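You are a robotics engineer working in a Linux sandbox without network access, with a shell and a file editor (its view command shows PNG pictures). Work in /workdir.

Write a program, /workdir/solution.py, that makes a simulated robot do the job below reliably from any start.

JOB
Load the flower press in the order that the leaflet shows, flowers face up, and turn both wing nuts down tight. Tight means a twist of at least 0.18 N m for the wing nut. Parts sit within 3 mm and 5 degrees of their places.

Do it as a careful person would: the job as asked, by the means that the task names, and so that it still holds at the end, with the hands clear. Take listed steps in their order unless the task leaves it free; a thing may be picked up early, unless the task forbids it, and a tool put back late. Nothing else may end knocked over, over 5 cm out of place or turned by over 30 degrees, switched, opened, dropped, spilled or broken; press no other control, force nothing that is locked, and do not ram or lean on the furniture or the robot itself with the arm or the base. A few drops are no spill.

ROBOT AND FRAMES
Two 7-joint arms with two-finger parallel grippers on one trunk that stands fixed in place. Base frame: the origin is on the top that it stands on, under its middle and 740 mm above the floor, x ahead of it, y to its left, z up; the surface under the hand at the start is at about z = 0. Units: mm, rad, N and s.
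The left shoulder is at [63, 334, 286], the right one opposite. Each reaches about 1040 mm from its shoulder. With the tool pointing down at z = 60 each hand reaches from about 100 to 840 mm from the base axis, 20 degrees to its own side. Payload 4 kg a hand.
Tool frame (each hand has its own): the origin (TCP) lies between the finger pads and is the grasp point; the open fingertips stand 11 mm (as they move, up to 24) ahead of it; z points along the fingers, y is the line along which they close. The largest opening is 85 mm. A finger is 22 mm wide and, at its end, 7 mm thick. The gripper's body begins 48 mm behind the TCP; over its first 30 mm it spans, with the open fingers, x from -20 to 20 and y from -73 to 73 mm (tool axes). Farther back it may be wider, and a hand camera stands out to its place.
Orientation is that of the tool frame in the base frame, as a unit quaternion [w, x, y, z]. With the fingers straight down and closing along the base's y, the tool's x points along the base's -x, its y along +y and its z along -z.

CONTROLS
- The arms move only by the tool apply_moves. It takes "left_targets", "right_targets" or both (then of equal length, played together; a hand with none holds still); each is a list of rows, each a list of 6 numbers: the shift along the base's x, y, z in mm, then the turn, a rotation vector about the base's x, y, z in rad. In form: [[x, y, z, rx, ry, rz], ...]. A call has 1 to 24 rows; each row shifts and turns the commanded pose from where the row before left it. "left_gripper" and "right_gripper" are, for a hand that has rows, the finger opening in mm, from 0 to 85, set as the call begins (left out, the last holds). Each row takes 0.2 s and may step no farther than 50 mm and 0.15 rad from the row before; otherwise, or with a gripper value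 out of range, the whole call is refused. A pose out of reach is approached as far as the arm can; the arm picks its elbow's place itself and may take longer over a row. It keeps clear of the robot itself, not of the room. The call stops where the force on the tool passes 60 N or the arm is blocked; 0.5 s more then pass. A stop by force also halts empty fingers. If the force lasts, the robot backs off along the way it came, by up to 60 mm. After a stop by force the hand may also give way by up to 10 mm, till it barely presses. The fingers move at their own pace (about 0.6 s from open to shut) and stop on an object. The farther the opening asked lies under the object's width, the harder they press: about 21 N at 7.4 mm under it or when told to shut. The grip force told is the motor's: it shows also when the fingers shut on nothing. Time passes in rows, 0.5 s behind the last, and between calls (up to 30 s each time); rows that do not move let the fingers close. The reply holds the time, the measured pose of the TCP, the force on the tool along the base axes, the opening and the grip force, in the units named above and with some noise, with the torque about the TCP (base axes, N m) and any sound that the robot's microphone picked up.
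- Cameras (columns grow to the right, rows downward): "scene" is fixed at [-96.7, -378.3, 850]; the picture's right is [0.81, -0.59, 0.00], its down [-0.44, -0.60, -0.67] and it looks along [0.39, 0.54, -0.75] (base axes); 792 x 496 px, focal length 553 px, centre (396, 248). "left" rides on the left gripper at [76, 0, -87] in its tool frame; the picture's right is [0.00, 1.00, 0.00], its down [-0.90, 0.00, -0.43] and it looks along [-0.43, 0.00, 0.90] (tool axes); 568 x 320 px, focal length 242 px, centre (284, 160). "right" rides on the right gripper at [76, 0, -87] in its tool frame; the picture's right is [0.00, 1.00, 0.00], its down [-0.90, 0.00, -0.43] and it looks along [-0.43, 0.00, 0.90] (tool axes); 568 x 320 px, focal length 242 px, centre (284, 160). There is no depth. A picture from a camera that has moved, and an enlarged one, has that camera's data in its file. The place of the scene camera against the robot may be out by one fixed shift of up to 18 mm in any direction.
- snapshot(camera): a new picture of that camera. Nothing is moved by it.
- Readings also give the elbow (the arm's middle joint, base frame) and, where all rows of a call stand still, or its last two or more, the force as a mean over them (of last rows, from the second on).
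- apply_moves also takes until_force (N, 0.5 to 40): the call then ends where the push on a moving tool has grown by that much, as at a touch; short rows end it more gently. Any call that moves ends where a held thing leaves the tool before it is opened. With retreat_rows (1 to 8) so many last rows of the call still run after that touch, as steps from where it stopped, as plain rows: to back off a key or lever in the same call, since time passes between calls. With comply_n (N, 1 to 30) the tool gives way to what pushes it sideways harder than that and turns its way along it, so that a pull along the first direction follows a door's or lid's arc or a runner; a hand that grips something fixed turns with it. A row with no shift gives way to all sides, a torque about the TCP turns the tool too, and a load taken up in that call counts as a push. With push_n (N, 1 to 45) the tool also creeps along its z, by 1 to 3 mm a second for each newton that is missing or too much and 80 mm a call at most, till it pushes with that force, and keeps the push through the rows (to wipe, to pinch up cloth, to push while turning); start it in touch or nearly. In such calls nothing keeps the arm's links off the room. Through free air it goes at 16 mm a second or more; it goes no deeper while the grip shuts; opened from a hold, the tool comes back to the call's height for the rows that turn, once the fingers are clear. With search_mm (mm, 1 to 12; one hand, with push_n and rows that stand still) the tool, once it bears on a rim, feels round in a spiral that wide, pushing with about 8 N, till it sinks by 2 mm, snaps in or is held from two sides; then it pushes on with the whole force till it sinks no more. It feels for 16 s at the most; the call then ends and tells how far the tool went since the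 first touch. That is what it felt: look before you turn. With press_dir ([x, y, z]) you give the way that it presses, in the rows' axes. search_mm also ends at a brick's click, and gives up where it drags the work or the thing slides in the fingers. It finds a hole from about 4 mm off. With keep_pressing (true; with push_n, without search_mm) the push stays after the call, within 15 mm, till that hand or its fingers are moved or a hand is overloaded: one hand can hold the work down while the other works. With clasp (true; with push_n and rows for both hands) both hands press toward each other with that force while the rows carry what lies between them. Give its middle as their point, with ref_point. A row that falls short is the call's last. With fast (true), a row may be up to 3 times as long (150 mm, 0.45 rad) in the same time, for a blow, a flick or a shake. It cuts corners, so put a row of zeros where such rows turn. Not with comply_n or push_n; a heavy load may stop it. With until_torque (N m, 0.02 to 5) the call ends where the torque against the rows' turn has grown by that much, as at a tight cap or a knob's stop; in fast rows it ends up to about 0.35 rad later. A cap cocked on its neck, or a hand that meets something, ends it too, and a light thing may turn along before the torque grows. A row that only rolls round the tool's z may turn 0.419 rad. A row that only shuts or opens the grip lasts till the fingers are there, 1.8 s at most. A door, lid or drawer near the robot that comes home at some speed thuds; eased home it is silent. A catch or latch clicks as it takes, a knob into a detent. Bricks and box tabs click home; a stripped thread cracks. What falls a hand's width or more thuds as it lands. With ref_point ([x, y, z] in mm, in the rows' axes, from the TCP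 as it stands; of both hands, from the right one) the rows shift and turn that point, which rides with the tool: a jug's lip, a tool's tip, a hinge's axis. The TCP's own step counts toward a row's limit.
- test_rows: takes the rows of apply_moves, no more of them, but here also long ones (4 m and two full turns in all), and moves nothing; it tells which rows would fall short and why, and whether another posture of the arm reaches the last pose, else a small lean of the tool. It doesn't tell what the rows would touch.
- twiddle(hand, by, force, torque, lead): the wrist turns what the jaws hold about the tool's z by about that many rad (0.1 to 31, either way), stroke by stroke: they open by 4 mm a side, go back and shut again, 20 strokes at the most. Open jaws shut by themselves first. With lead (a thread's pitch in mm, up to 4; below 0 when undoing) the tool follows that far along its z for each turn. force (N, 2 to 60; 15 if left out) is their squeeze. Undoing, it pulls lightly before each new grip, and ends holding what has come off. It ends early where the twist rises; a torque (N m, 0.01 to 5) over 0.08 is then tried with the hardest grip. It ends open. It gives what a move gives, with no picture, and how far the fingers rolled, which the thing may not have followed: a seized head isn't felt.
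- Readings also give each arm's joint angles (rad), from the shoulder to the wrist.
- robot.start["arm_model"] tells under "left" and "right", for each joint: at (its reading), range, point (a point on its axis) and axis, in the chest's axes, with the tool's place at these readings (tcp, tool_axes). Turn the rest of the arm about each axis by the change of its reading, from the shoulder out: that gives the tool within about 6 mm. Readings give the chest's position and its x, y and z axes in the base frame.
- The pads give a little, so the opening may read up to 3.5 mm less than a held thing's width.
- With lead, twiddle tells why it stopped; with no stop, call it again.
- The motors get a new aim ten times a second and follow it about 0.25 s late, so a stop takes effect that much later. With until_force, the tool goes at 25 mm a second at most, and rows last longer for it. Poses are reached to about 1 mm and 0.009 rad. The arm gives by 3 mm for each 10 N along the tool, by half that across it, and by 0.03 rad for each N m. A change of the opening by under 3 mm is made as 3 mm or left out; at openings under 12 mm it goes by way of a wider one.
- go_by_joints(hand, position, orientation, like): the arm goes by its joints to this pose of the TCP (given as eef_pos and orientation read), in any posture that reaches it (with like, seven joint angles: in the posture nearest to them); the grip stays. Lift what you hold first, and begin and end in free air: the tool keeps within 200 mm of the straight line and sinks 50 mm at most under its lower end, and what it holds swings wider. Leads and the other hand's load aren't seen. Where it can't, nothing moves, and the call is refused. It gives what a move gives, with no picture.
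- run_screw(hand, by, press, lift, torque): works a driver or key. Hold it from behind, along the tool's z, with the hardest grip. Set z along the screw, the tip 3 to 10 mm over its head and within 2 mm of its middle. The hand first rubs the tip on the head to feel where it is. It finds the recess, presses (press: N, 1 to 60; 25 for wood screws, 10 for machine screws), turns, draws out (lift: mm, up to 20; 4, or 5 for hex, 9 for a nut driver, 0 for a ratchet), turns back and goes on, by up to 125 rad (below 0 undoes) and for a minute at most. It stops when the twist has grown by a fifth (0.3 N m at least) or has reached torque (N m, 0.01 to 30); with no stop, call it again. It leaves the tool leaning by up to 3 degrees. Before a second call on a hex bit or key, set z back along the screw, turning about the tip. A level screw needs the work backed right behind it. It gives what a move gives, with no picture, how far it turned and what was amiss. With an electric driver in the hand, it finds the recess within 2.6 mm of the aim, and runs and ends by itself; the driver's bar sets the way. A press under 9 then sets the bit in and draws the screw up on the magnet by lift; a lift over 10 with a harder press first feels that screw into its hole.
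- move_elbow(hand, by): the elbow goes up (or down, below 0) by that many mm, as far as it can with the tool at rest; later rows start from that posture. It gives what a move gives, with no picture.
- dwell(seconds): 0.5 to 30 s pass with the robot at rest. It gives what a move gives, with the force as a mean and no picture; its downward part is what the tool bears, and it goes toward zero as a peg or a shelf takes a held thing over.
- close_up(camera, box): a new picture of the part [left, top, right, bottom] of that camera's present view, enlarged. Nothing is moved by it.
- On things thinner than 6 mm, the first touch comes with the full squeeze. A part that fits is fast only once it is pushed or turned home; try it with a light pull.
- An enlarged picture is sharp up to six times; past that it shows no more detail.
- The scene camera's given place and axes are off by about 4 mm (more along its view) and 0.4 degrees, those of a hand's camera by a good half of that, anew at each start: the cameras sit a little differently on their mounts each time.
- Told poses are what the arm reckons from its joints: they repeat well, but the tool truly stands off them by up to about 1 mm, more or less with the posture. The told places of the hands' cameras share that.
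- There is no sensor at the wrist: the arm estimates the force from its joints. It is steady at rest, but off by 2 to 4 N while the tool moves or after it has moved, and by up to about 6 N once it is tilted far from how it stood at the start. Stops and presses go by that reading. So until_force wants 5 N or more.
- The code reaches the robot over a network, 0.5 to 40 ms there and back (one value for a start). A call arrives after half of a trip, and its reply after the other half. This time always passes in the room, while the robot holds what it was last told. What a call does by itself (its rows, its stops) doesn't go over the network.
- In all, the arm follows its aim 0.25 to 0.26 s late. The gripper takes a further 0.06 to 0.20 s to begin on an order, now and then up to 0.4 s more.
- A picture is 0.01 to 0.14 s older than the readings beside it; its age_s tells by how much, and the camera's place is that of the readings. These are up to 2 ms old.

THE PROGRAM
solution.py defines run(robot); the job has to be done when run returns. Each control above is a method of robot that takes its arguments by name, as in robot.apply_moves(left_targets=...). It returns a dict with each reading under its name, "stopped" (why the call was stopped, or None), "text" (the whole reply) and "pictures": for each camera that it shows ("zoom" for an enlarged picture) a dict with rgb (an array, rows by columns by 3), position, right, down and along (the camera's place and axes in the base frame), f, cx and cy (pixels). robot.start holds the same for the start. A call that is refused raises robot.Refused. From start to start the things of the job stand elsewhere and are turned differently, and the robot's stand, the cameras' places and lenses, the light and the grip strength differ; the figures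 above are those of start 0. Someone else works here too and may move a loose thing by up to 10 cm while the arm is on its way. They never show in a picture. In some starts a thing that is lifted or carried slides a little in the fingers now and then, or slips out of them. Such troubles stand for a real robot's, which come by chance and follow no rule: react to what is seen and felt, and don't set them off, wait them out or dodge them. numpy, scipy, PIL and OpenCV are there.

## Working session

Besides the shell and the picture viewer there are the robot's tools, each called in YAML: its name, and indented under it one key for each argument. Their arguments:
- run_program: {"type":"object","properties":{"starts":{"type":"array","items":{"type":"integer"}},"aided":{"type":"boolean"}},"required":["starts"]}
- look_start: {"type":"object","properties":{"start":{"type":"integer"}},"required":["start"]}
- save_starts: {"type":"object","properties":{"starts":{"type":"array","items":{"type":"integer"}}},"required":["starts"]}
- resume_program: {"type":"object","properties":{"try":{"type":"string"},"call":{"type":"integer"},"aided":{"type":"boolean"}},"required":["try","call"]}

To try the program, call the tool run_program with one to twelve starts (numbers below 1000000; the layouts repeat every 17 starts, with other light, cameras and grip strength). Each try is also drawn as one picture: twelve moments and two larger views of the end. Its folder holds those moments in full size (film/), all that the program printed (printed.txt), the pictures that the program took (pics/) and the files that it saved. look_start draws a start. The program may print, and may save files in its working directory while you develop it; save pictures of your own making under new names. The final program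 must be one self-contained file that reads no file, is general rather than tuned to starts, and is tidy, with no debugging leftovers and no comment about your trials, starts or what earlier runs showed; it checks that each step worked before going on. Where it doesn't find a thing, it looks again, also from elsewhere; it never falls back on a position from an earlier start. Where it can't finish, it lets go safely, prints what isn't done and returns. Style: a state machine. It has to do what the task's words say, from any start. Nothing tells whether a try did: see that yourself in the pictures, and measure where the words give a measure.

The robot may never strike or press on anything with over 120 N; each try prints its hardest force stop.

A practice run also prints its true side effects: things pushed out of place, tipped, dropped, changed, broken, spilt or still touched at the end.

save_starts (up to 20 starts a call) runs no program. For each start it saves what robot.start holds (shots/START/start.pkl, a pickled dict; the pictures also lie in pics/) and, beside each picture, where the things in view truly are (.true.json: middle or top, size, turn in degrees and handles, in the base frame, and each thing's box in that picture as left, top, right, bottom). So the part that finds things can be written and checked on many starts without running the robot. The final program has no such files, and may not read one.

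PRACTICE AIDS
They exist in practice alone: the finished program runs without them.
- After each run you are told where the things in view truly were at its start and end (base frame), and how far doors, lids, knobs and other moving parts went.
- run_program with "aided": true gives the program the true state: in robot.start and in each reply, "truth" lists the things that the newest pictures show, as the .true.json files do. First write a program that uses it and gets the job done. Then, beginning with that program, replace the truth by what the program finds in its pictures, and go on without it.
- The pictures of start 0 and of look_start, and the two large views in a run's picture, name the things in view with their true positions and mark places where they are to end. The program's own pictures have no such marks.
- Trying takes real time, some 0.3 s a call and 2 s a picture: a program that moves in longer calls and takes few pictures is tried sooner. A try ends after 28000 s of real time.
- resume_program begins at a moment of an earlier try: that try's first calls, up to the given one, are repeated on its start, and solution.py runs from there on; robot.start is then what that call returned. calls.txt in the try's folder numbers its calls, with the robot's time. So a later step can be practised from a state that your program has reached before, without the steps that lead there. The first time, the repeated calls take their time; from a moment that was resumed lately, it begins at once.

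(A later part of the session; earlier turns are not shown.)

```bash
cd /workdir && cat dev/p5b_fit.py dev/p5c_shape.py dev/p6_grips.py
```

```text
# ---------------------------------------------------------------------------------------------
# Measuring poses by edges
# ---------------------------------------------------------------------------------------------

# How far a pose may be off its first guess: the shift and the turn, in the part's own axes.
ON_TABLE = (10, 10, 0.3, 0.001, 0.001, 0.1)
UNMOVED = (1, 1, 0.3, 0.001, 0.001, 0.008)
ON_POSTS = (3, 3, 3, 0.01, 0.01, 0.03)
ANYHOW = (10, 10, 8, 0.12, 0.12, 0.1)
IN_HAND = (8, 1.5, 5, 0.01, 0.15, 0.02)
MOUNT_SPREAD = (3, 3, 3, 0.005, 0.005, 0.005)


@dataclass
class Outline:
    """Points of a part's upper edges, the outward normals there, and the height of the walls below."""
    points: np.ndarray
    normals: np.ndarray
    wall: float
    colour: str


def circle(count):
    angles = (np.arange(count) + 0.5) * 2 * np.pi / count
    return np.c_[np.cos(angles), np.sin(angles), np.zeros(count)]


def outline_of(kind):
    length, width, _ = kind.half
    points, normals = [], []
    for side in (-1, 1):
        along = grid(np.linspace(4 - length, length - 4, 48), (side * width,), (kind.height,))
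        across = grid((side * length,), np.linspace(3 - width, width - 3, 24), (kind.height,))
        points += [along, across]
        normals += [np.tile((0, side, 0), (len(along), 1)), np.tile((side, 0, 0), (len(across), 1))]
        if kind.hole:
            points.append(circle(20) * kind.hole + (side * POST_X, 0, kind.height))
            normals.append(-circle(20))
    return Outline(np.vstack(points), np.vstack(normals), kind.height, kind.colour)


def trace(view, outline, pose, camera, reach):
    """Find an outline's edges within some mm of where they are expected.

    Returns how many of its points the picture covers, and for those with an edge: the points,
    the edge's pixels, its normals in the picture and its uncertainty in pixels.
    """
    def project(points):
        return view.project(apply(pose, points), camera)

    eye = apply(inverse(pose), camera[:3, 3])
    wall_shows = np.sum((eye - outline.points) * outline.normals, axis=1) > 0
    wall = np.linalg.norm(project(outline.points) - project(outline.points - (0, 0, outline.wall)), axis=1)
    points = outline.points - np.outer(wall_shows, (0, 0, outline.wall))
    pixels = project(points)
    across = (project(points + np.cross(outline.normals, (0, 0, 1))) - pixels)[:, ::-1] * (1, -1)
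    across /= np.linalg.norm(across, axis=1, keepdims=True) + 1e-9
    across *= np.sign(np.sum(across * (project(points + outline.normals) - pixels), axis=1, keepdims=True))
    wall *= wall_shows * np.abs(np.sum(across * (pixels - project(outline.points)), axis=1)) / (wall + 1e-9)

    span = max(2.0, reach * view.focal / np.median(np.linalg.norm(eye - points, axis=1)))
    offsets = np.arange(-np.ceil(span) - 3, np.ceil(span) + 3.1, 0.5)
    lines = pixels[:, None] + across[:, None] * offsets[:, None]
    covered = view.shows(lines)[:, np.abs(offsets) <= 3].all(axis=1)
    colour = sum(view.sample(view.rgb, lines + across[:, None, ::-1] * (side, -side)) for side in (-1, 0, 1)) / 3
    tones = view.sample(view.tones, lines)
    contrast = np.where(wall[:, None] > 1.5, 150 * np.linalg.norm(tones[:, 4:, :2] - tones[:, :-4, :2], axis=2),
                        np.linalg.norm(colour[:, 4:] - colour[:, :-4], axis=2))
    middle, spread = np.array(COLOURS[outline.colour])
    own = np.exp(-np.sum(((tones - middle) / spread)[..., :2] ** 2, axis=2) / 12)
    own = np.maximum(own, view.sample(np.float32(view.labels == LABEL[outline.colour]), lines))
    merit = (np.sqrt(contrast[:, 4:-4]) * np.minimum(own[:, :-12], own[:, 1:-11] + 0.3) * view.shows(lines)[:, 6:-6]
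             * np.exp(-0.5 * (offsets[6:-6] / span) ** 2))
    peaks = (contrast[:, 4:-4] >= contrast[:, 3:-5]) & (contrast[:, 4:-4] > contrast[:, 5:-3])
    best = np.argmax(merit * peaks, axis=1)
    rows = np.arange(len(points))
    found = covered & ((merit * peaks)[rows, best] > 1.8)
    before, peak, after = (contrast[rows, best + 4 + step] for step in (-1, 0, 1))
    offset = offsets[best + 6] + 0.25 * (after - before) / np.maximum(2 * peak - before - after, 1e-6)
    doubt = 0.35 + np.minimum(wall, 2.5) * 0.5 + 4 / np.maximum(peak, 1)
    return covered.sum(), (points[found], (pixels + across * offset[:, None])[found], across[found], doubt[found])


@dataclass
class Fit:
    pose: np.ndarray
    support: float
    doubt: float = 0.0
    mount: np.ndarray = None

    @property
    def sound(self):
        return self.support > 0.6 and self.doubt < 0.8


def fit_edges(views, outline, guess, spread, reach=8.0, calibrate=False):
    """The pose that best explains the edges in some pictures; on request also the camera's mount."""
    spread = np.r_[spread, MOUNT_SPREAD if calibrate else ()]
    state = np.zeros(len(spread))

    def cameras(state):
        return [view.pose @ nudge(state[6:]) if calibrate else view.pose for view in views]

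    def misses(state, edges):
        pose = guess @ nudge(state[:6])
        return np.concatenate([np.sum((view.project(apply(pose, points), camera) - pixels) * across, axis=1) / doubt
                               for view, camera, (points, pixels, across, doubt) in zip(views, cameras(state), edges)])

    for stage in (reach, reach / 2, 2.0, 1.0):
        covered, edges = zip(*[trace(view, outline, guess @ nudge(state[:6]), camera, stage)
                               for view, camera in zip(views, cameras(state))])
        for tolerance in (4 * stage, 2 * stage, max(stage, 1.5), max(stage / 2, 1.5)):
            miss = misses(state, edges)
            slopes = np.transpose([(misses(state + step * 1e-3, edges) - miss) / 1e-3 for step in np.diag(spread)])
            weights = 0.25 / (1 + (miss / tolerance) ** 2) ** 2
            firmness = slopes.T @ (slopes * weights[:, None]) + np.eye(len(spread))
            state -= spread * np.linalg.solve(firmness, slopes.T @ (weights * miss) + state / spread)
    hits = np.split(np.abs(misses(state, edges)) < 3, np.cumsum([len(points) for points, *_ in edges]))
    support = min([hit.sum() / count for hit, count in zip(hits, covered) if count > 30], default=0.0)
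    doubt = (spread * np.sqrt(np.diag(np.linalg.inv(firmness))))[:2].max()
    mount = views[0].arm.mount @ nudge(state[6:]) if calibrate else None
    return Fit(guess @ nudge(state[:6]), support, doubt, mount)


# ---------------------------------------------------------------------------------------------
# Measuring poses by silhouettes
# ---------------------------------------------------------------------------------------------

@dataclass
class Shape:
    """Convex solids to paint in order (1 the thing, -1 its ground, 0 either), and what tells the two apart."""
    coats: list
    evidence: Callable

    def paint(self, view, pose):
        canvas = np.zeros(view.free.shape, np.int8)
        for solid, value in self.coats:
            pixels = np.clip(view.project(apply(pose, solid)), -9000, 9000)
            cv2.fillConvexPoly(canvas, cv2.convexHull(np.int32(pixels * 16)), value, shift=4)
        return canvas


def drum(radius, *heights):
    return np.vstack([circle(20) * radius + (0, 0, height) for height in heights])


def wing(side, margin):
    profile = np.array([(7.5, 2), (13.8, 4.9), (19.1, 11.7), (19.2, 18.4), (17.8, 20.6), (11.3, 21.2), (5.8, 9.4)])
    profile = profile + margin * np.sign(profile - profile.mean(axis=0))
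    return np.array([(side * x, y, z) for x, z in profile for y in (-1.65 - margin, 1.65 + margin)])


def yellower(view, ground):
    """Brass is yellower than what it lies on, or else it glares."""
    glare = (view.rgb[..., :2].min(axis=2) > 245) & (view.rgb[..., 2] < view.rgb[..., 1] - 12)
    return np.where(glare, 1.0, (ground[1] - view.tones[..., 1] - 0.26) / 0.12)


def whiter(view, ground):
    warmth, ground_warmth = view.tones[..., 0] - view.tones[..., 1], ground[0] - ground[1]
    return np.minimum((ground_warmth + 0.35) / 2 - warmth, view.tones[..., 2] - ground[2] + 0.45) / 0.08


def warm(view, _ground):
    return (view.tones[..., 0] - view.tones[..., 1] - 0.42) / 0.2


def layer_shape(kind):
    own = [LABEL[colour] for colour in (kind.colour, kind.marks) if colour]
    thing = Thing(kind, np.eye(4))
    return Shape([(thing.solid(7), -1), (thing.solid(), 1)], lambda view, _: 2.0 * np.isin(view.labels, own) - 1)


def loaded_press_shape():
    base, board = Thing(BASE, np.eye(4)), Thing(BOARD, shift(0, 0, STACK_TOP - BOARD.height))
    return Shape([(np.vstack([base.solid(6), board.solid(6)]), -1), (np.vstack([base.solid(), board.solid()]), 0),
                  (base.solid(), 1), (board.solid(), 1)], warm)


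NUT_SHAPE = Shape([(drum(13.5, 0, 9), -1), (wing(-1, 2.5), -1), (wing(1, 2.5), -1), (drum(10.5, 0, 3), 1),
                   (drum(7.5, 0, 10.5), 1), (wing(-1, 0), 1), (wing(1, 0), 1)], yellower)
POST_SHAPE = Shape([(drum(6.5, -4, 2), -1), (drum(POST_RADIUS, -20, -6), 0),
                    (np.vstack([drum(POST_RADIUS, -8, -1.2), drum(POST_RADIUS - 1, 0)]), 1)], whiter)
PRESS_SHAPE = loaded_press_shape()


def climb(merit, moves):
    """The numbers, near zero, with the highest merit; they are sought by ever finer moves."""
    state = np.zeros(moves.shape[1])
    best = merit(state)
    for _ in range(5):
        for _ in range(12):
            before = state
            for move in (*moves, *-moves):
                if (value := merit(state + move)) > best:
                    state, best = state + move, value
            if state is before:
                break
            while (value := merit(2 * state - before)) > best:
                before, state, best = state, 2 * state - before, value
        moves = moves / 2
    return state


def fit_shape(views, shape, guesses, steps):
    """The pose, near the best of some guesses, whose silhouette agrees most with the pictures."""
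    evidence = []
    for view in views:
        ground = view.tones[(shape.paint(view, guesses[0]) < 0) & (view.free > 0)]
        ground = np.median(ground, axis=0) if len(ground) else np.zeros(3)
        evidence.append(np.float32(np.clip(shape.evidence(view, ground), -1, 1) * view.free))

    def merit(pose):
        canvases = [shape.paint(view, pose) for view in views]
        return sum(seen[canvas > 0].sum() - seen[canvas < 0].clip(0).sum() for canvas, seen in zip(canvases, evidence))

    def support(view, seen):
        canvas = shape.paint(view, pose) * view.free
        return min(np.sum(seen[canvas == value]) * value / max(np.sum(canvas == value), 100) for value in (1, -1))

    guess = max(guesses, key=merit)
    moves = np.diag(np.float64(steps))
    eye = apply(inverse(guess), np.mean([view.pose[:3, 3] for view in views], axis=0))
    moves[2, :3] = steps[2] * eye / np.linalg.norm(eye)
    pose = guess @ nudge(climb(lambda state: merit(guess @ nudge(state)), moves[np.nonzero(steps)]))
    return Fit(pose, (1 + min(map(support, views, evidence))) / 2)


def nut_poses(middle):
    """How a nut can lie with its middle near a point: upright, and on its side."""
    return [[flat_pose(*middle + step, yaw) @ turn(roll, 0, 0) @ shift(0, 0, -NUT_MIDDLE)
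             for yaw in yaws for step in grid((-3, 0, 3), (-3, 0, 3), (0,))]
            for roll, yaws in ((0.0, HALF_TURN[::2]), (TOPPLED, 2 * HALF_TURN))]


def measure_nut(views, around):
    """The pose of the nut that lies nearest to a point, however it lies."""
    firmness, pull = np.eye(3) * 1e-4, np.asarray(around) * 1e-4
    for view in views:
        rays = gold_patches(view, around[2])
        if not rays:
            return Fit(shift(*around), 0.0)
        eye = view.pose[:3, 3]
        ray = max(rays, key=lambda ray: ray @ (around - eye))
        across = np.eye(3) - np.outer(ray, ray)
        firmness, pull = firmness + across, pull + across @ eye
    upright, lying = nut_poses(np.linalg.solve(firmness, pull))
    fit = fit_shape(views, NUT_SHAPE, upright, (1.5, 1.5, 1.5, 0, 0, 0.1))
    others = [fit_shape(views, NUT_SHAPE, guesses, (1.5, 1.5, 1.5, 0.15, 0.15, 0.15)) for guesses in (upright, lying)]
    return max([fit] + others, key=lambda each: each.support + 0.03 * (each is fit))


def measure_layer(views, thing, spread=ANYHOW):
    """The pose of a card or board; its silhouette helps where the edges are not found near the guess."""
    outline = outline_of(thing.kind)
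    fit = fit_edges(views, outline, thing.pose, spread)
    if fit.support > 0.75:
        return fit
    rough = fit_shape(views, layer_shape(thing.kind), [thing.pose], np.multiply(spread, 0.6))
    return max(fit, fit_edges(views, outline, rough.pose, spread, 4.0), key=lambda each: each.support)


def settle_nut(views, fit):
    """A nut that is measured about upright on the table stands exactly so."""
    if tilt(fit.pose) > 0.35 or abs(fit.pose[2, 3]) > 6:
        return fit
    guesses = [flat_pose(*fit.pose[:2, 3] + step, 0, heading(fit.pose)) for step in grid(*[(-2, 0, 2)] * 2)]
    return fit_shape(views, NUT_SHAPE, guesses, (1, 1, 0, 0, 0, 0.06))


def settle_layer(views, kind, fit):
    """A layer that is measured about level with the table or with a rest lies exactly so."""
    for level in (0.0, REST_HEIGHT):
        if tilt(fit.pose) < LEVEL and -3.0 < fit.pose[2, 3] - level < 3.3:
            flat = fit_edges(views, outline_of(kind), flat_pose(*fit.pose[:2, 3], level, heading(fit.pose)),
                             ON_TABLE, 3.0)
            return Fit(flat_pose(*flat.pose[:2, 3], level, heading(flat.pose)), fit.support, fit.doubt)
    return fit


# ---------------------------------------------------------------------------------------------
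# Choosing a hand, a grip and places to look from
# ---------------------------------------------------------------------------------------------

# How high a thing's underside is carried, to pass over the posts and the knob.
CARRY_HEIGHT = 88.0

# How high the fingertips stand over a gripped thing's underside.
NUT_TIPS, BACKED_TIPS, CARD_TIPS = 5.0, -1.2, -4.8

# Openings of the fingers that pass a nut's wings, and that pass its hub but not its flange.
WINGS_CLEAR, HUB_CLEAR = 47.0, 18.3

# How high the TCP stands over a nut's underside when the fingertips bear on its flange.
ON_FLANGE = 25.5


@dataclass(frozen=True)
class Grip:
    arm: Arm
    along: float
    yaw: float
    lean: float
    opening: float

    def hold(self, thing):
        """The tool's pose in the thing's frame, with the fingertips at most brushing the table."""
        kind = thing.kind
        lowest = NUT_TIPS if kind is NUT else BACKED_TIPS if kind is BOARD or thing.backed else CARD_TIPS
        hold = (tool_pose(self.along, 0, lowest + FINGER_HALF_WIDTH * np.sin(self.lean), self.yaw, self.lean)
                @ shift(0, 0, -fingertip(kind.width)))
        tips = apply(thing.pose @ hold, finger_outline(kind.width))
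        return raised(hold, max(0.0, BACKED_TIPS - tips[:, 2].min()))

    def pose(self, thing, above=0.0):
        return thing.pose @ raised(self.hold(thing), above)


def finger_outline(opening):
    """Points round both fingers, the tips' first."""
    return np.array([(x, side * (opening / 2 + y), fingertip(opening) - height)
                     for height, thickness in ((0, 7), (8, 9), (16, 13), (30, 19), (45, 25)) for side in (-1, 1)
                     for y in (0, thickness) for x in (-FINGER_HALF_WIDTH, 0, FINGER_HALF_WIDTH)])


def load_balls(kind, hold):
    """Small balls round the edge of a held thing, in the tool frame."""
    points = apply(inverse(hold), border(kind, 0, kind.height / 2))
    return np.c_[points, np.full(len(points), 3.0)]


def easiest(arm, places, hold, kind):
    """Of the poses that a held thing may be given, the one that the arm reaches best, as (strain, pose)."""
    load = load_balls(kind, hold)
    return min(((arm.strain(place @ hold, kind.width + 14, load), place) for place in places), key=first)


def easiest_stroke(arm, post):
    """The yaw at which a clockwise half turn on a post is best begun, as (strain, yaw)."""
    yaws = np.arange(24) * np.pi / 12
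    poses = [tool_pose(post[0], post[1], post[2] + 18, yaw) for yaw in yaws]
    strains = np.array([arm.strain(pose, WINGS_CLEAR) for pose in poses])
    last_joint = np.array([arm.posture(pose)[0][6] for pose in poses])
    strains += 10 * (np.abs(last_joint - np.roll(last_joint, 1)) > np.pi)
    strokes = np.array([np.roll(strains, back) for back in range(-1, 13)])
    return min(zip(strokes.max(axis=0) + 0.2 * strokes.mean(axis=0), yaws))


def clutter(views, points):
    """The share of some points under which even the clearest picture shows more than the bare mat."""
    labels = [view.colours_at(points) for view in views]
    return min([np.mean(seen > LABEL["mat"]) for seen in labels if np.all(seen != UNSEEN)], default=0.0)


def choose_grip(arms, thing, obstacles, goal_strain, views=(), failed=()):
    """The grip that is easiest at the thing and at its goal and leaves the fingers room, as (cost, grip)."""
    kind, best = thing.kind, (np.inf, None)
    if kind is NUT:
        choices = itertools.product(arms, (0,), (-NUT_FLAT, np.pi - NUT_FLAT), (0,), (40, 32, 26))
    elif kind is WINGS:
        choices = itertools.product(arms, (0,), (0,), (0,), (53, 48, 44))
    else:
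        choices = itertools.product(arms, (0, -12, 12, -24, 24), (0, np.pi), (0, 0.2, 0.35, 0.5, 0.65),
                                    (kind.width + 14, kind.width + 9, kind.width + 5))
    for grip in itertools.starmap(Grip, choices):
        cost = (4.0 if thing.backed and kind is not BOARD else 0.8) * grip.lean + abs(grip.along) / 50
        cost += 0.4 * (grip.along * np.cos(grip.yaw) < -5 - 100 * grip.lean ** 2)
        cost += max(0, kind.width + 14 - grip.opening) / 25
        cost += np.linalg.norm(thing.place - grip.arm.shoulder) / 1500
        cost += sum(0.4 * (other.along == grip.along) + 0.2 * (other.opening == grip.opening)
                    for other in failed if other.arm is grip.arm)
        if cost >= best[0]:
            continue
        pose = grip.pose(thing)
        cost += 0.1 * abs(wrap(heading(pose) - heading(grip.arm.pose)))
        fingers = apply(pose, finger_outline(grip.opening))
        room = min([other.distance(fingers).min() for other in obstacles], default=np.inf)
        cost += max(0.0, 4 - room) ** 2 / 8 + 2 * clutter(views, fingers[:12]) + grip.arm.strain(pose, grip.opening)
        if cost < best[0]:
            cost += 0.3 * grip.arm.strain(raised(pose, 120), grip.opening) + goal_strain(grip.arm, grip.hold(thing))
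        if cost < best[0]:
            best = cost, grip
    return best


def wings_of(nut):
    """A toppled nut's wing tips, as a thing to grip; its x is the way that the nut's top points."""
    return Thing(WINGS, flat_pose(*apply(nut.pose, (0, 0, WING_TIP))[:2], max(nut.place[2] - 11, 0.0),
                                  np.arctan2(nut.pose[1, 2], nut.pose[0, 2])))


def turned_over(thing):
    """The same layer, described with its other face up."""
    return Thing(thing.kind, thing.pose @ shift(0, 0, thing.kind.height) @ DOWN)


def way_out(thing, obstacles):
    """The sideways shift that takes a card downhill, or else to where it has most room."""
    def room(way):
        edges = apply(thing.pose, grid(np.linspace(-80, 80, 9), (-27, 27), (0,))) + way
        return min(np.mean(np.minimum(other.distance(edges), 15)) for other in obstacles) - 5 * way[2]

    return max((side * 40 * thing.pose[:3, 1] for side in ENDS), key=room) * (1, 1, 0)


def viewpoints(arm, pose, ahead, aside):
    """Two easy poses a good way apart, if possible one to each side of this one; the nearer comes first."""
    axes, pairs = turn(0, 0, heading(pose)), []
    both_sides = (-aside, aside), (aside - 10, aside + 45), (10 - aside, -45 - aside)
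    for sides, up, back in itertools.product(both_sides, (0, 50), (0, 30, 60, 90)):
        poses = [shift(*apply(axes, (ahead - back, side, up))) @ pose for side in sides]
        cost = 0.8 * bool(sum(sides)) + up / 100 + back / 120
        pairs.append((cost + sum(arm.strain(each, arm.opening) for each in poses), poses))
    return sorted(min(pairs, key=first)[1], key=arm.error)


def hover_pose(arm, point):
    """An easy pose of the tool at a point, not far from its present yaw."""
    poses = [tool_pose(*point, yaw, lean) for yaw in np.arange(12) * np.pi / 6 for lean in (0.0, 0.3)]
    return min(poses, key=lambda pose: arm.strain(pose) + 0.1 * np.linalg.norm(difference(pose, arm.pose)[3:]))
```

```bash
cd /workdir && cat dev/p7_bench.py
```

```text
# ---------------------------------------------------------------------------------------------
# What is known about the table
# ---------------------------------------------------------------------------------------------

MOVED = 20.0


class Bench:
    """The press, what it holds so far, and the loose things as they were last seen."""

    def __init__(self, rig):
        self.rig = rig
        self.leaflet = None
        self.press, self.press_known, self.home = None, False, None
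        self.layers = 0
        self.nuts = {}
        self.loose = []
        self.spare_vent = np.zeros(3)
        self.bare = np.zeros(table_points(0).shape[:2], np.uint8)

    @property
    def top(self):
        return LAYERS[self.layers - 1] if self.layers else BASE

    @property
    def height(self):
        return BASE.height + sum(kind.height for kind in LAYERS[:self.layers])

    @property
    def wanted(self):
        return (LAYERS + (NUT,))[self.layers]

    @property
    def seat(self):
        """Where the next layer belongs."""
        return raised(self.press, self.height)

    @property
    def top_layer(self):
        return Thing(self.top, raised(self.seat, -self.top.height))

    @property
    def free_ends(self):
        return [end for end in ENDS if end not in self.nuts]

    def post(self, end):
        """The middle of a post's top."""
        return apply(self.press, (end * POST_X, 0, POST_TOP))

    def block(self, length, width, height, x=0.0):
        return Thing(Kind("block", length, width, height), self.press @ shift(x, 0, 0))

    def obstacles(self, thing):
        """What the fingers must not meet when they take this thing."""
        others = [other for other in self.loose if other.likeness > 0.6 and not same(other, thing)]
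        knobs = [Thing(KNOB, other.pose) for other in others if other.kind is BOARD]
        posts = [self.block(40, 40, 72, end * POST_X) if end in self.nuts else self.block(8, 8, POST_TOP, end * POST_X)
                 for end in ENDS]
        knobs += [Thing(KNOB, self.top_layer.pose)] * (self.top is BOARD)
        return others + knobs + posts + [Thing(BASE, self.press), self.block(BASE.length, BOARD.width, self.height)]

    def candidates(self):
        """The loose things that may be the next part. A violet blotter on its face looks like a vent card."""
        things = [thing for thing in self.loose if thing.kind is self.wanted]
        plain = [thing for thing in self.loose if thing.kind is VENT and thing.likeness > 0.6]
        if self.wanted is VIOLET and len(plain) > 1 and not any(thing.likeness > 0.6 for thing in things):
            plain.sort(key=lambda thing: np.linalg.norm(thing.place - self.spare_vent))
            things += [Thing(VIOLET, thing.pose, False, thing.likeness if rank else 0.4)
                       for rank, thing in enumerate(plain)]
        return [thing for thing in things if thing.likeness > 0.6 and self.in_press(thing)] or things

    def in_press(self, thing):
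        """Whether a rough sighting may be of a layer on the stack."""
        if self.press is None or thing.kind is NUT:
            return False
        offset = inverse(self.press) @ aligned(thing.pose, self.press)
        return abs(offset[0, 3]) < 60 and abs(offset[1, 3]) < 38 and abs(heading(offset)) < 0.25

    def post_under(self, nut):
        """The end whose post a nut sits on, or None."""
        return next((end for end in ENDS if np.all(np.abs(self.post(end) - nut.place) < (7, 7, 16))), None)

    def note_room(self, views):
        """Find the walls and the leaflet, which the arms have to keep off."""
        self.rig.mat_corner[1] = min(self.rig.mat_corner[1], find_mat_edge(views))
        pose = find_leaflet(views)
        if pose is not None:
            self.leaflet, self.rig.furniture = pose, leaflet_balls(pose)

    def clean(self, view):
        """A picture less the leaflet, whose drawings look like the parts."""
        return view if self.leaflet is None else view.without(leaflet_solid(self.leaflet))

    def sight_press(self, views, least):
        """The press's rough pose, if some picture shows it well enough."""
        matches = [(find_press(self.clean(view), self.top, self.height), view) for view in views]
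        (score, pose), _ = max(matches, key=lambda match: match[0][0] * match[1].trust)
        if score < least:
            return None
        return pose if self.press is None else aligned(pose, self.press)

    def off_press(self, pose):
        """How far the posts of a press at this pose are from where they are known to be."""
        return max(np.linalg.norm(apply(pose, (end * POST_X, 0, POST_TOP)) - self.post(end)) for end in ENDS)

    def fit_press(self, views, guess):
        if self.top is BOARD:
            return fit_shape(views, PRESS_SHAPE, [guess], (2, 2, 0, 0, 0, 0.02))
        if self.layers:
            stack = [Thing(VENT, raised(guess, height)).solid(1.0) for height in (BASE.height, self.height - 4)]
            views = [view.without(np.vstack(stack)) for view in views]
        fit = fit_edges(views, outline_of(BASE), guess, ON_TABLE)
        return fit_edges(views, outline_of(BASE), self.press, UNMOVED, 3.0) if self.off_press(fit.pose) < 3 else fit

    def press_gone(self, views):
        """Whether a hand's camera shows bare mat where the press was."""
        points = apply(self.press, border(BASE, -8, BASE.height))
        return any(np.sum(view.colours_at(points) == LABEL["mat"]) > 3 for view in views if view.arm)

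    def measure_press(self, views):
        """Measure the press where it was, or else where it now seems to be. Tells whether it has stayed."""
        fit, gone = self.fit_press(views, self.press), self.press_gone(views)
        seen = self.sight_press(views, 0.6) if gone or fit.support < 0.85 else None
        if seen is not None and (gone or self.off_press(seen) < 3 * MOVED):
            fit = max(fit, self.fit_press(views, seen), key=lambda each: each.support + 0.05 * (each is fit))
        log('press', fit.support, fit.doubt, fit.pose[:3, 3], np.degrees(heading(fit.pose)), seen is not None and self.off_press(seen), gone)  #DBG
        if gone and not fit.sound and seen is None:
            self.press_known = False
            raise Trouble("the press is not where it was")
        pose = fit.pose if fit.sound else seen if gone else self.press
        stayed, self.press = self.off_press(pose) < MOVED, pose
        return stayed

    def is_loose(self, thing):
        """False for what is not needed any more, lies off the mat, or is only a sight of the press."""
        if thing.kind not in LAYERS[self.layers:] + (NUT,) or not self.rig.on_mat(thing.place):
            return False
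        return thing.kind is self.wanted or not self.in_press(thing)

    def sight_nuts(self, view):
        """The wing nuts on the table and, once the top board is on, those that lie on it."""
        if self.top is not BOARD:
            return find_nuts(view)
        stack = self.block(BOARD.length, BOARD.width, POST_TOP + NUT_MIDDLE)
        on_top = [nut for nut in find_nuts(view, STACK_TOP + 4) if stack.distance(nut.place) < 8]
        return on_top + find_nuts(view.without(stack.solid()))

    def note(self, views):
        """Bring the press and the loose things up to date with some pictures."""
        if not self.press_known or self.press_gone(views):
            seen = self.sight_press(views, 0.75)
            log('sight press', self.press_known, seen is not None and seen[:3, 3])  #DBG
            if seen is not None:
                self.press, self.press_known = seen, True
        posts = [self.block(44, 44, 80, end * POST_X).solid() for end in self.nuts]
        views = [self.clean(view).without(*posts) for view in views]
        things = [thing for thing in self.loose if not any(view.covers(thing) for view in views)]
        for view in views:
            labels = view.colours_at(table_points(0))
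            self.bare[labels != UNSEEN] = labels[labels != UNSEEN] <= LABEL["mat"]
            for thing in find_layers(view) + self.sight_nuts(view):
                thing.likeness *= view.trust
                things.append(thing)
        self.loose = []
        for thing in sorted(filter(self.is_loose, things), key=lambda thing: -thing.likeness):
            if not any(same(thing, other) for other in self.loose):
                self.loose.append(thing)
        kinds = [thing.kind for thing in self.loose]
        if VIOLET in kinds and VENT in kinds:
            self.spare_vent = self.loose[kinds.index(VENT)].place

    def forget(self, thing):
        self.loose = [other for other in self.loose if not same(other, thing)]

    def free_spot(self, arm, pose):
        """A pose of the tool, given near the origin, moved along the table to where hand and load have room."""
        points = table_points(0)
        room = cv2.distanceTransform(self.bare * self.rig.on_mat(points), cv2.DIST_L2, 3) * RASTER
        balls = arm.hand(pose, FULL_OPENING, arm.load)
        balls, spots = balls[balls[:, 2] - balls[:, 3] < 50], []
        for (x, y, _), yaw in itertools.product(points[::4, ::4][room[::4, ::4] > 30], 2 * HALF_TURN[::2]):
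            spot = flat_pose(x, y, 0, yaw)
            cells = np.int32((apply(spot, balls[:, :3]) - points[0, 0]) @ MAT_AXES[:3, 1::-1] / RASTER + 0.5)
            least = np.min(room[tuple(np.clip(cells, 0, np.subtract(room.shape, 1)).T)] - balls[:, 3])
            cramped = max(0, 20 - least) / 10 + max(0, 160 - x) / 80
            spots.append((cramped + arm.error(spot @ pose) / 800, spot @ pose))
        if not spots:
            raise Trouble("there is no free place on the table")
        spots = sorted(((cost + arm.strain(spot), spot) for cost, spot in sorted(spots, key=first)[:2000]), key=first)
        return min(spots[:20], key=lambda spot: spot[0] + arm.route(raised(spot[1], CARRY_HEIGHT))[0])[1]

    def better_place(self):
        """Where the closed press should be slid, or None: to give a hand room at a post, and in the end back."""
        def cost(step):
            strain = min(easiest_stroke(arm, self.post(end) + step)[0] for arm in arms for end in self.free_ends)
            room = np.min(Thing(BASE, shift(*step) @ self.press).distance(others[:, :3]) - others[:, 3])
            return strain + np.linalg.norm(step) / 80 + max(0.0, 12 - room) / 6 * step.any()

        if not self.free_ends:
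            stray = difference(aligned(self.press, self.home), self.home)
            return aligned(self.home, self.press) if np.linalg.norm(stray[:2]) > 30 or abs(stray[5]) > 0.3 else None
        arms = self.rig.arms.values()
        others = np.vstack([MAST, self.rig.furniture, *(arm.column for arm in arms),
                            *((*nut.place, NUT.length / 2) for nut in self.loose if nut.likeness > 0.6)])
        if (present := cost(np.zeros(3))) < 1.2:
            return None
        step = min(grid(*[range(-60, 61, 20)] * 2, (0,)), key=cost)
        return shift(*step) @ self.press if cost(step) < present - 0.5 else None

    def seated(self, thing):
        """Whether a layer lies on the stack face up. Off a post it would be far more askew than this."""
        miss = difference(aligned(thing.pose, self.press), self.seat)
        return thing.face_up and np.all(np.abs(miss) < (11, 11, 9, 0.1, 0.1, 0.1))

    def left_to_do(self):
        steps = [f"the {kind.name} is not in the press" for kind in LAYERS[self.layers:]]
        return steps + ["a wing nut is not tight"] * (len(ENDS) - sum(self.nuts.values()))
```

```bash
cd /workdir && sed -n 1,330p dev/p8_job.py
```

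```text
# ---------------------------------------------------------------------------------------------
# The job
# ---------------------------------------------------------------------------------------------

LOOKOUTS = [(x, y, 230.0) for y in (-300, -40, 220, 460) for x in (200, 420)]
PROBES = ((0, 0), (2, 0), (-2, 0), (0, 1.6), (0, -1.6))
DRAG_OPENING, DRAG_PUSH, SLIDING_FORCE = 14.0, 14.0, 15.0
HANDOVER, HANDOVER_GAP = (400.0, 0.0, 350.0), 30.0
RIGHTING_LEAN = 1.25
MOST_VISITS, MOST_STROKES = 12, 24

# A nut is turned under a push that holds the press on the mat up to well over the twist asked for.
START_PUSH, HOLDING_PUSH = 12.0, 30.0
COARSE_STEP, FINE_STEP = 0.4, 0.12
SOME_TWIST, AMPLE_TWIST = 0.12, 0.32
PRESS_FOLLOWS = 0.06


class Job:
    """The state machine: each state is a method that does one step, checks it and returns the next state."""

    def __init__(self, robot):
        self.rig = Rig(robot)
        self.bench = Bench(self.rig)
        self.arm = self.rig.arms["left"]
        self.thing = None
        self.grip = None
        self.hold = None
        self.views = []
        self.failed = []
        self.end = None
        self.nut_height = None
        self.stroke_yaw = None
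        self.strokes = 0
        self.twists = collections.defaultdict(list)
        self.lookouts = itertools.cycle(LOOKOUTS)

    def run(self):
        state, visits = self.begin, collections.Counter()
        while state:
            step = self.bench.layers, tuple(self.bench.nuts.items()), self.strokes, state.__name__
            visits[step] += 1
            if visits[step] > MOST_VISITS * (2 if state in (self.choose, self.look_around, self.examine) else 1):
                print(f"Giving up: '{state.__name__}' keeps failing.")
                break
            log('STATE', state.__name__)  #DBG
            try:
                state = state()
            except (Trouble, self.rig.robot.Refused) as trouble:
                print(f"Setback: {trouble}")
                state = self.recover
        self.leave()

    # Helpers

    def use(self, arm):
        """Make an arm the working one, with the other out of its way."""
        self.arm = arm
        arm.other.withdraw()
        return arm

    def look(self, thing=None):
        """A picture by the working hand; an enlarged one, if it is of a nut."""
        if thing is not None and thing.kind is NUT:
            return look_closely(self.arm, apply(thing.pose, (0, 0, NUT_MIDDLE)), 64)
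        return look(self.rig, self.arm)

    def measure(self, views):
        """Measure the chosen thing where it lies."""
        thing, kind = self.thing, self.thing.kind
        if kind is NUT:
            fit = settle_nut(views, measure_nut(views, apply(thing.pose, (0, 0, NUT_MIDDLE))))
            thing.face_up = tilt(fit.pose) < 0.9
        else:
            fit = settle_layer(views, kind, measure_layer(views, thing))
            share = face_shown(views, kind, fit.pose)
            thing.face_up = share > 0.5
            fit.support *= not 0.2 < share < 0.65
        log('measure', kind.name, fit.support, fit.doubt, fit.pose[:3, 3], np.degrees([heading(fit.pose), tilt(fit.pose)]), thing.face_up)  #DBG
        if not fit.sound:
            raise Trouble(f"the {kind.name} is not where it seemed to be")
        thing.pose = fit.pose

    def failed_at(self, thing):
        """The grips that have not worked on a thing where it lies now."""
        return [grip for place, grip in self.failed if np.linalg.norm((place - thing.place)[:2]) < 25]

    def plan_grip(self, thing, arms, views=()):
        bench = self.bench
        strokes = {arm: self.plan_stroke(arm)[0] if thing.kind is NUT else 0.0 for arm in arms}

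        def goal_strain(arm, hold):
            if thing.kind in LAYERS and thing.face_up:
                return easiest(arm, either_way(bench.seat), hold, thing.kind)[0]
            return strokes[arm]

        failed = self.failed_at(thing)
        obstacles = bench.obstacles(self.thing if thing.kind is WINGS else thing)
        cost, grip = choose_grip(arms, thing, obstacles, goal_strain, views, failed)
        return cost + 3 * (1 - thing.likeness) + len(failed), grip, thing

    def plan_stroke(self, arm, ends=None):
        """The post on which this arm turns a nut best, as (strain, yaw, end)."""
        return min((*easiest_stroke(arm, self.bench.post(end)), end) for end in ends or self.bench.free_ends)

    def close_on(self, arm, kind):
        """Grip a thing. At a nut the fingers first feel down to its flange, so that they hold all of its hub."""
        if kind is NUT:
            arm.set_fingers(HUB_CLEAR)
            z0 = arm.pose[2, 3]  #DBG
            arm.feel_down_to(raised(arm.pose, -9), pace=2.0)
            log('flange', z0, arm.pose[2, 3], arm.opening, arm.read('wrist_force'))  #DBG
        if not -3.5 < arm.set_fingers(0) - kind.width < 1.8:
            raise Trouble(f"the fingers did not close on the {kind.name} as they should")

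    def take(self, part, grip):
        """Lower the open fingers round the chosen thing, or a part of it, then grip and lift it."""
        arm, thing = self.arm, self.thing
        arm.reach(grip.pose(part, 22), within=1.0)
        missing = arm.feel_down_to(grip.pose(part))
        if missing > 2.5 and part.kind in LAYERS:
            # Spreading the fingers nudges a close neighbour aside.
            arm.set_fingers(min(grip.opening + 20, FULL_OPENING))
            arm.set_fingers(grip.opening)
            log('spread', missing)  #DBG
            missing = arm.feel_down_to(grip.pose(part))
        log('down', missing, arm.error(grip.pose(part)))  #DBG
        if missing > (6.0 if part.kind in LAYERS else 2.0):
            raise Trouble(f"a finger meets something beside the {part.kind.name}")
        self.close_on(arm, part.kind)
        self.set_hold(inverse(thing.pose) @ arm.pose)
        self.bench.forget(thing)
        arm.reach(raised(arm.pose, CARRY_HEIGHT - part.solid()[:, 2].min()), pace=20.0)

    def carried(self):
        """The held thing, where it is now."""
        return Thing(self.thing.kind, self.arm.pose @ inverse(self.hold))

    def set_hold(self, hold):
        self.hold = hold
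        self.arm.load = np.zeros((0, 4)) if hold is None else load_balls(self.thing.kind, hold)

    def check_hold(self, view):
        """Measure anew how the held thing lies in the fingers. Returns how far it has slid."""
        held = self.carried()
        if self.arm.opening < held.kind.width - 5:
            raise Trouble(f"the {held.kind.name} has left the fingers")
        if held.kind is NUT:
            fit = fit_shape([view], NUT_SHAPE, [held.pose], (1, 0.5, 0, 0, 0, 0.03))
            log('nut hold', fit.support, inverse(self.arm.pose) @ fit.pose[:, 3])  #DBG
            if fit.support < 0.72:
                # Before wood the brass shows too faintly; the opening alone tells that the hub is held.
                return 0.0
        else:
            fit = measure_layer([view], held, IN_HAND)
        slip = inverse(held.pose) @ fit.pose
        if fit.doubt > 0.33 and abs(slip[0, 3]) < 3.5:
            # With only the far end in sight, the place along the length is better known from the pick.
            slip[0, 3] = 0.0
        slide = np.abs(Thing(held.kind, slip).solid() - Thing(held.kind, np.eye(4)).solid()).max()
        log('hold', fit.support, fit.doubt, slide, difference(inverse(held.pose) @ fit.pose, np.eye(4)))  #DBG
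        if fit.support < 0.6:
            raise Trouble(f"the {held.kind.name} does not lie well in the fingers")
        self.set_hold(inverse(slip) @ self.hold)
        return slide

    def let_go(self):
        self.arm.set_fingers(max(self.arm.opening + 13, WINGS_CLEAR))
        self.set_hold(None)

    def set_down(self, pose):
        """Bring the tool to a pose from above, and let go."""
        self.arm.travel(raised(pose, CARRY_HEIGHT))
        self.arm.feel_down_to(raised(pose, -1))
        self.let_go()

    def note_nut(self, end):
        """A nut is, or is about to be, on a post. It may have caught the thread, so it must not be lifted."""
        self.set_hold(None)
        self.bench.nuts[end] = False
        self.end, self.nut_height, self.strokes = end, THREAD_START, 0
        self.twists.clear()

    def tool_at_nut(self, place, yaw):
        return tool_pose(*place[:2], self.nut_height + NUT_TIPS + fingertip(NUT.width), yaw)

    # States: getting to know the table

    def begin(self):
        pictures = self.rig.robot.start["pictures"]
        self.bench.note_room([View(pictures[name], self.rig, self.rig.arms.get(name)) for name in pictures])
        for arm in self.rig.arms.values():
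            arm.rise_to(FREE_HEIGHT + 30)
        return self.survey

    def survey(self):
        for arm in (self.arm, self.arm.other):
            arm.withdraw()
        views = [look(self.rig, arm) for arm in (None, *self.rig.arms.values())]
        self.bench.note_room(views)
        self.bench.note(views)
        log('survey', self.bench.press is not None and self.bench.press[:3, 3], *[(t.kind.name[:4], t.place[:2].round().tolist(), round(float(t.likeness), 2), bool(t.face_up)) for t in self.bench.loose])  #DBG
        return self.choose

    def look_around(self):
        """Something is missing: look from the next of several places over the table."""
        point = next(self.lookouts)
        arm = self.use(min(self.rig.arms.values(), key=lambda arm: arm.strain(hover_pose(arm, point))))
        arm.travel(hover_pose(arm, point), FULL_OPENING, ROUGHLY)
        self.bench.note([look(self.rig), self.look()])
        return self.choose

    def calibrate(self):
        """Find how a hand's camera sits on its mount, from views all round the empty base."""
        bench = self.bench
        arm = self.use(next(arm for arm in (self.arm, self.arm.other) if not arm.calibrated))
        poses = [tool_pose(*bench.press[:2, 3], 165, heading(bench.press) + eighth * np.pi / 4) for eighth in range(8)]
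        poses = sorted(poses, key=arm.strain)[:max(3, sum(arm.strain(pose) < 0.6 for pose in poses))]
        if arm.strain(poses[-1]) < 1.5:
            poses.sort(key=lambda pose: arm.posture(pose)[0][6] * -np.sign(arm.read("joint angles")[6]))
            views = []
            for index in np.unique(np.linspace(0, len(poses) - 1, 4).round().astype(int)):
                arm.travel(poses[index], FULL_OPENING, ROUGHLY)
                views.append(self.look())
            seen = bench.sight_press(views[-1:], 0.6)
            fit = fit_edges(views, outline_of(BASE), bench.press if seen is None else seen, ON_TABLE, calibrate=True)
            log('calibrate', arm.side, len(views), fit.support, fit.doubt, fit.pose[:3, 3], difference(fit.mount, CAMERA_MOUNT) * [1, 1, 1, 1e3, 1e3, 1e3])  #DBG
            if not fit.sound:
                bench.press_known = False
                raise Trouble("the pictures of the base do not agree")
            arm.mount, bench.press = fit.mount, fit.pose
        arm.calibrated = True
        return self.choose

    def choose(self):
        """Decide what comes next, and with which hand."""
        bench, arms = self.bench, self.rig.arms.values()
        if not bench.press_known:
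            return self.look_around
        if not all(arm.calibrated for arm in arms):
            return self.calibrate
        if not all(bench.nuts.values()):
            return self.return_to_nut
        if bench.top is BOARD and bench.better_place() is not None:
            return self.slide_press
        if not bench.left_to_do():
            return None
        if not bench.candidates():
            return self.look_around
        cost, self.grip, self.thing = min((self.plan_grip(thing, arms) for thing in bench.candidates()), key=first)
        log('choose', self.thing.kind.name, self.thing.place, self.thing.face_up, cost, self.grip.arm.side, self.grip.along, self.grip.yaw, self.grip.lean, self.grip.opening)  #DBG
        return self.examine

    # States: taking a part

    def examine(self):
        """Look at the chosen thing from near by, since it may have been moved."""
        arm, bench = self.use(self.grip.arm), self.bench
        self.failed.append((self.thing.place, self.grip))
        arm.travel(raised(self.grip.pose(self.thing), 150), self.grip.opening, ROUGHLY)
        bench.forget(self.thing)
        bench.note([self.look()])
        there = [thing for thing in bench.candidates() if same(thing, self.thing)]
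        if not there:
            return self.choose if bench.candidates() else self.survey
        self.thing, self.views = there[0], []
        for viewpoint in viewpoints(arm, raised(self.grip.pose(self.thing), 100), 0, 45):
            arm.travel(viewpoint, within=ROUGHLY)
            self.views.append(self.look(self.thing))
        self.measure(self.views)
        self.failed.pop()
        thing, tries = self.thing, len(self.failed_at(self.thing))
        if thing.kind is NUT and (end := bench.post_under(thing)):
            if end not in bench.nuts:
                self.note_nut(end)
            return self.survey
        if thing.kind is NUT:
            return self.pick if thing.face_up else self.right_nut
        if bench.seated(thing):
            return self.count_layer
        if bench.layers and bench.seated(Thing(thing.kind, thing.pose)):
            raise Trouble("that is only the card on top of the stack")
        askew = abs(thing.pose[2, 1]) > 0.17
        return self.drag if thing.kind is not BOARD and askew != (tries % 3 == 2) else self.pick

    def pick(self):
        arm, thing = self.arm, self.thing
        cost, grip, _ = self.plan_grip(thing, [arm], self.views)
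        log('pick', cost, grip.along, grip.yaw, grip.lean, grip.opening)  #DBG
        self.failed.append((thing.place, grip))
        arm.travel(raised(grip.pose(thing), 100), grip.opening)
        arm.reach(grip.pose(thing, 42))
        self.measure(self.views + [self.look(thing)])
        self.take(thing, grip)
        self.check_hold(self.look(self.carried()))
        self.failed.pop()
        if thing.kind is NUT:
            return self.bring_nut
        return self.bring_layer if thing.face_up else self.turn_over

    # States: putting right what has slipped or fallen

    def recover(self):
        """After a setback, empty the hand gently and take a new look at everything."""
        arm = self.arm
        if self.hold is not None and arm.opening > 2:
            return self.put_back
        self.set_hold(None)
        if arm.read("grip_force") > 5:
            arm.ease_off()
            self.let_go()
        return self.survey

    def put_back(self):
        """Lay the held thing on the rest that it came from, or else on a free part of the table."""
        arm = self.use(self.arm)
        arm.rise_to(CARRY_HEIGHT + 25)
        self.failed.append((self.thing.place, self.grip))
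        strain, place = easiest(arm, either_way(self.thing.pose), self.hold, self.thing.kind)
        at_home = self.thing.on_rest and strain < 1.5
        self.set_down(place @ self.hold if at_home else self.bench.free_spot(arm, self.hold))
        return self.survey

    def drag(self):
        """Slide a card that leans on something, or is hemmed in, with the fingertips on its face."""
        arm, thing = self.arm, self.thing
        self.failed.append((thing.place, self.grip))
        middle = apply(thing.pose, (0, np.clip(40 * thing.pose[2, 1], -8, 8), thing.kind.height))
```

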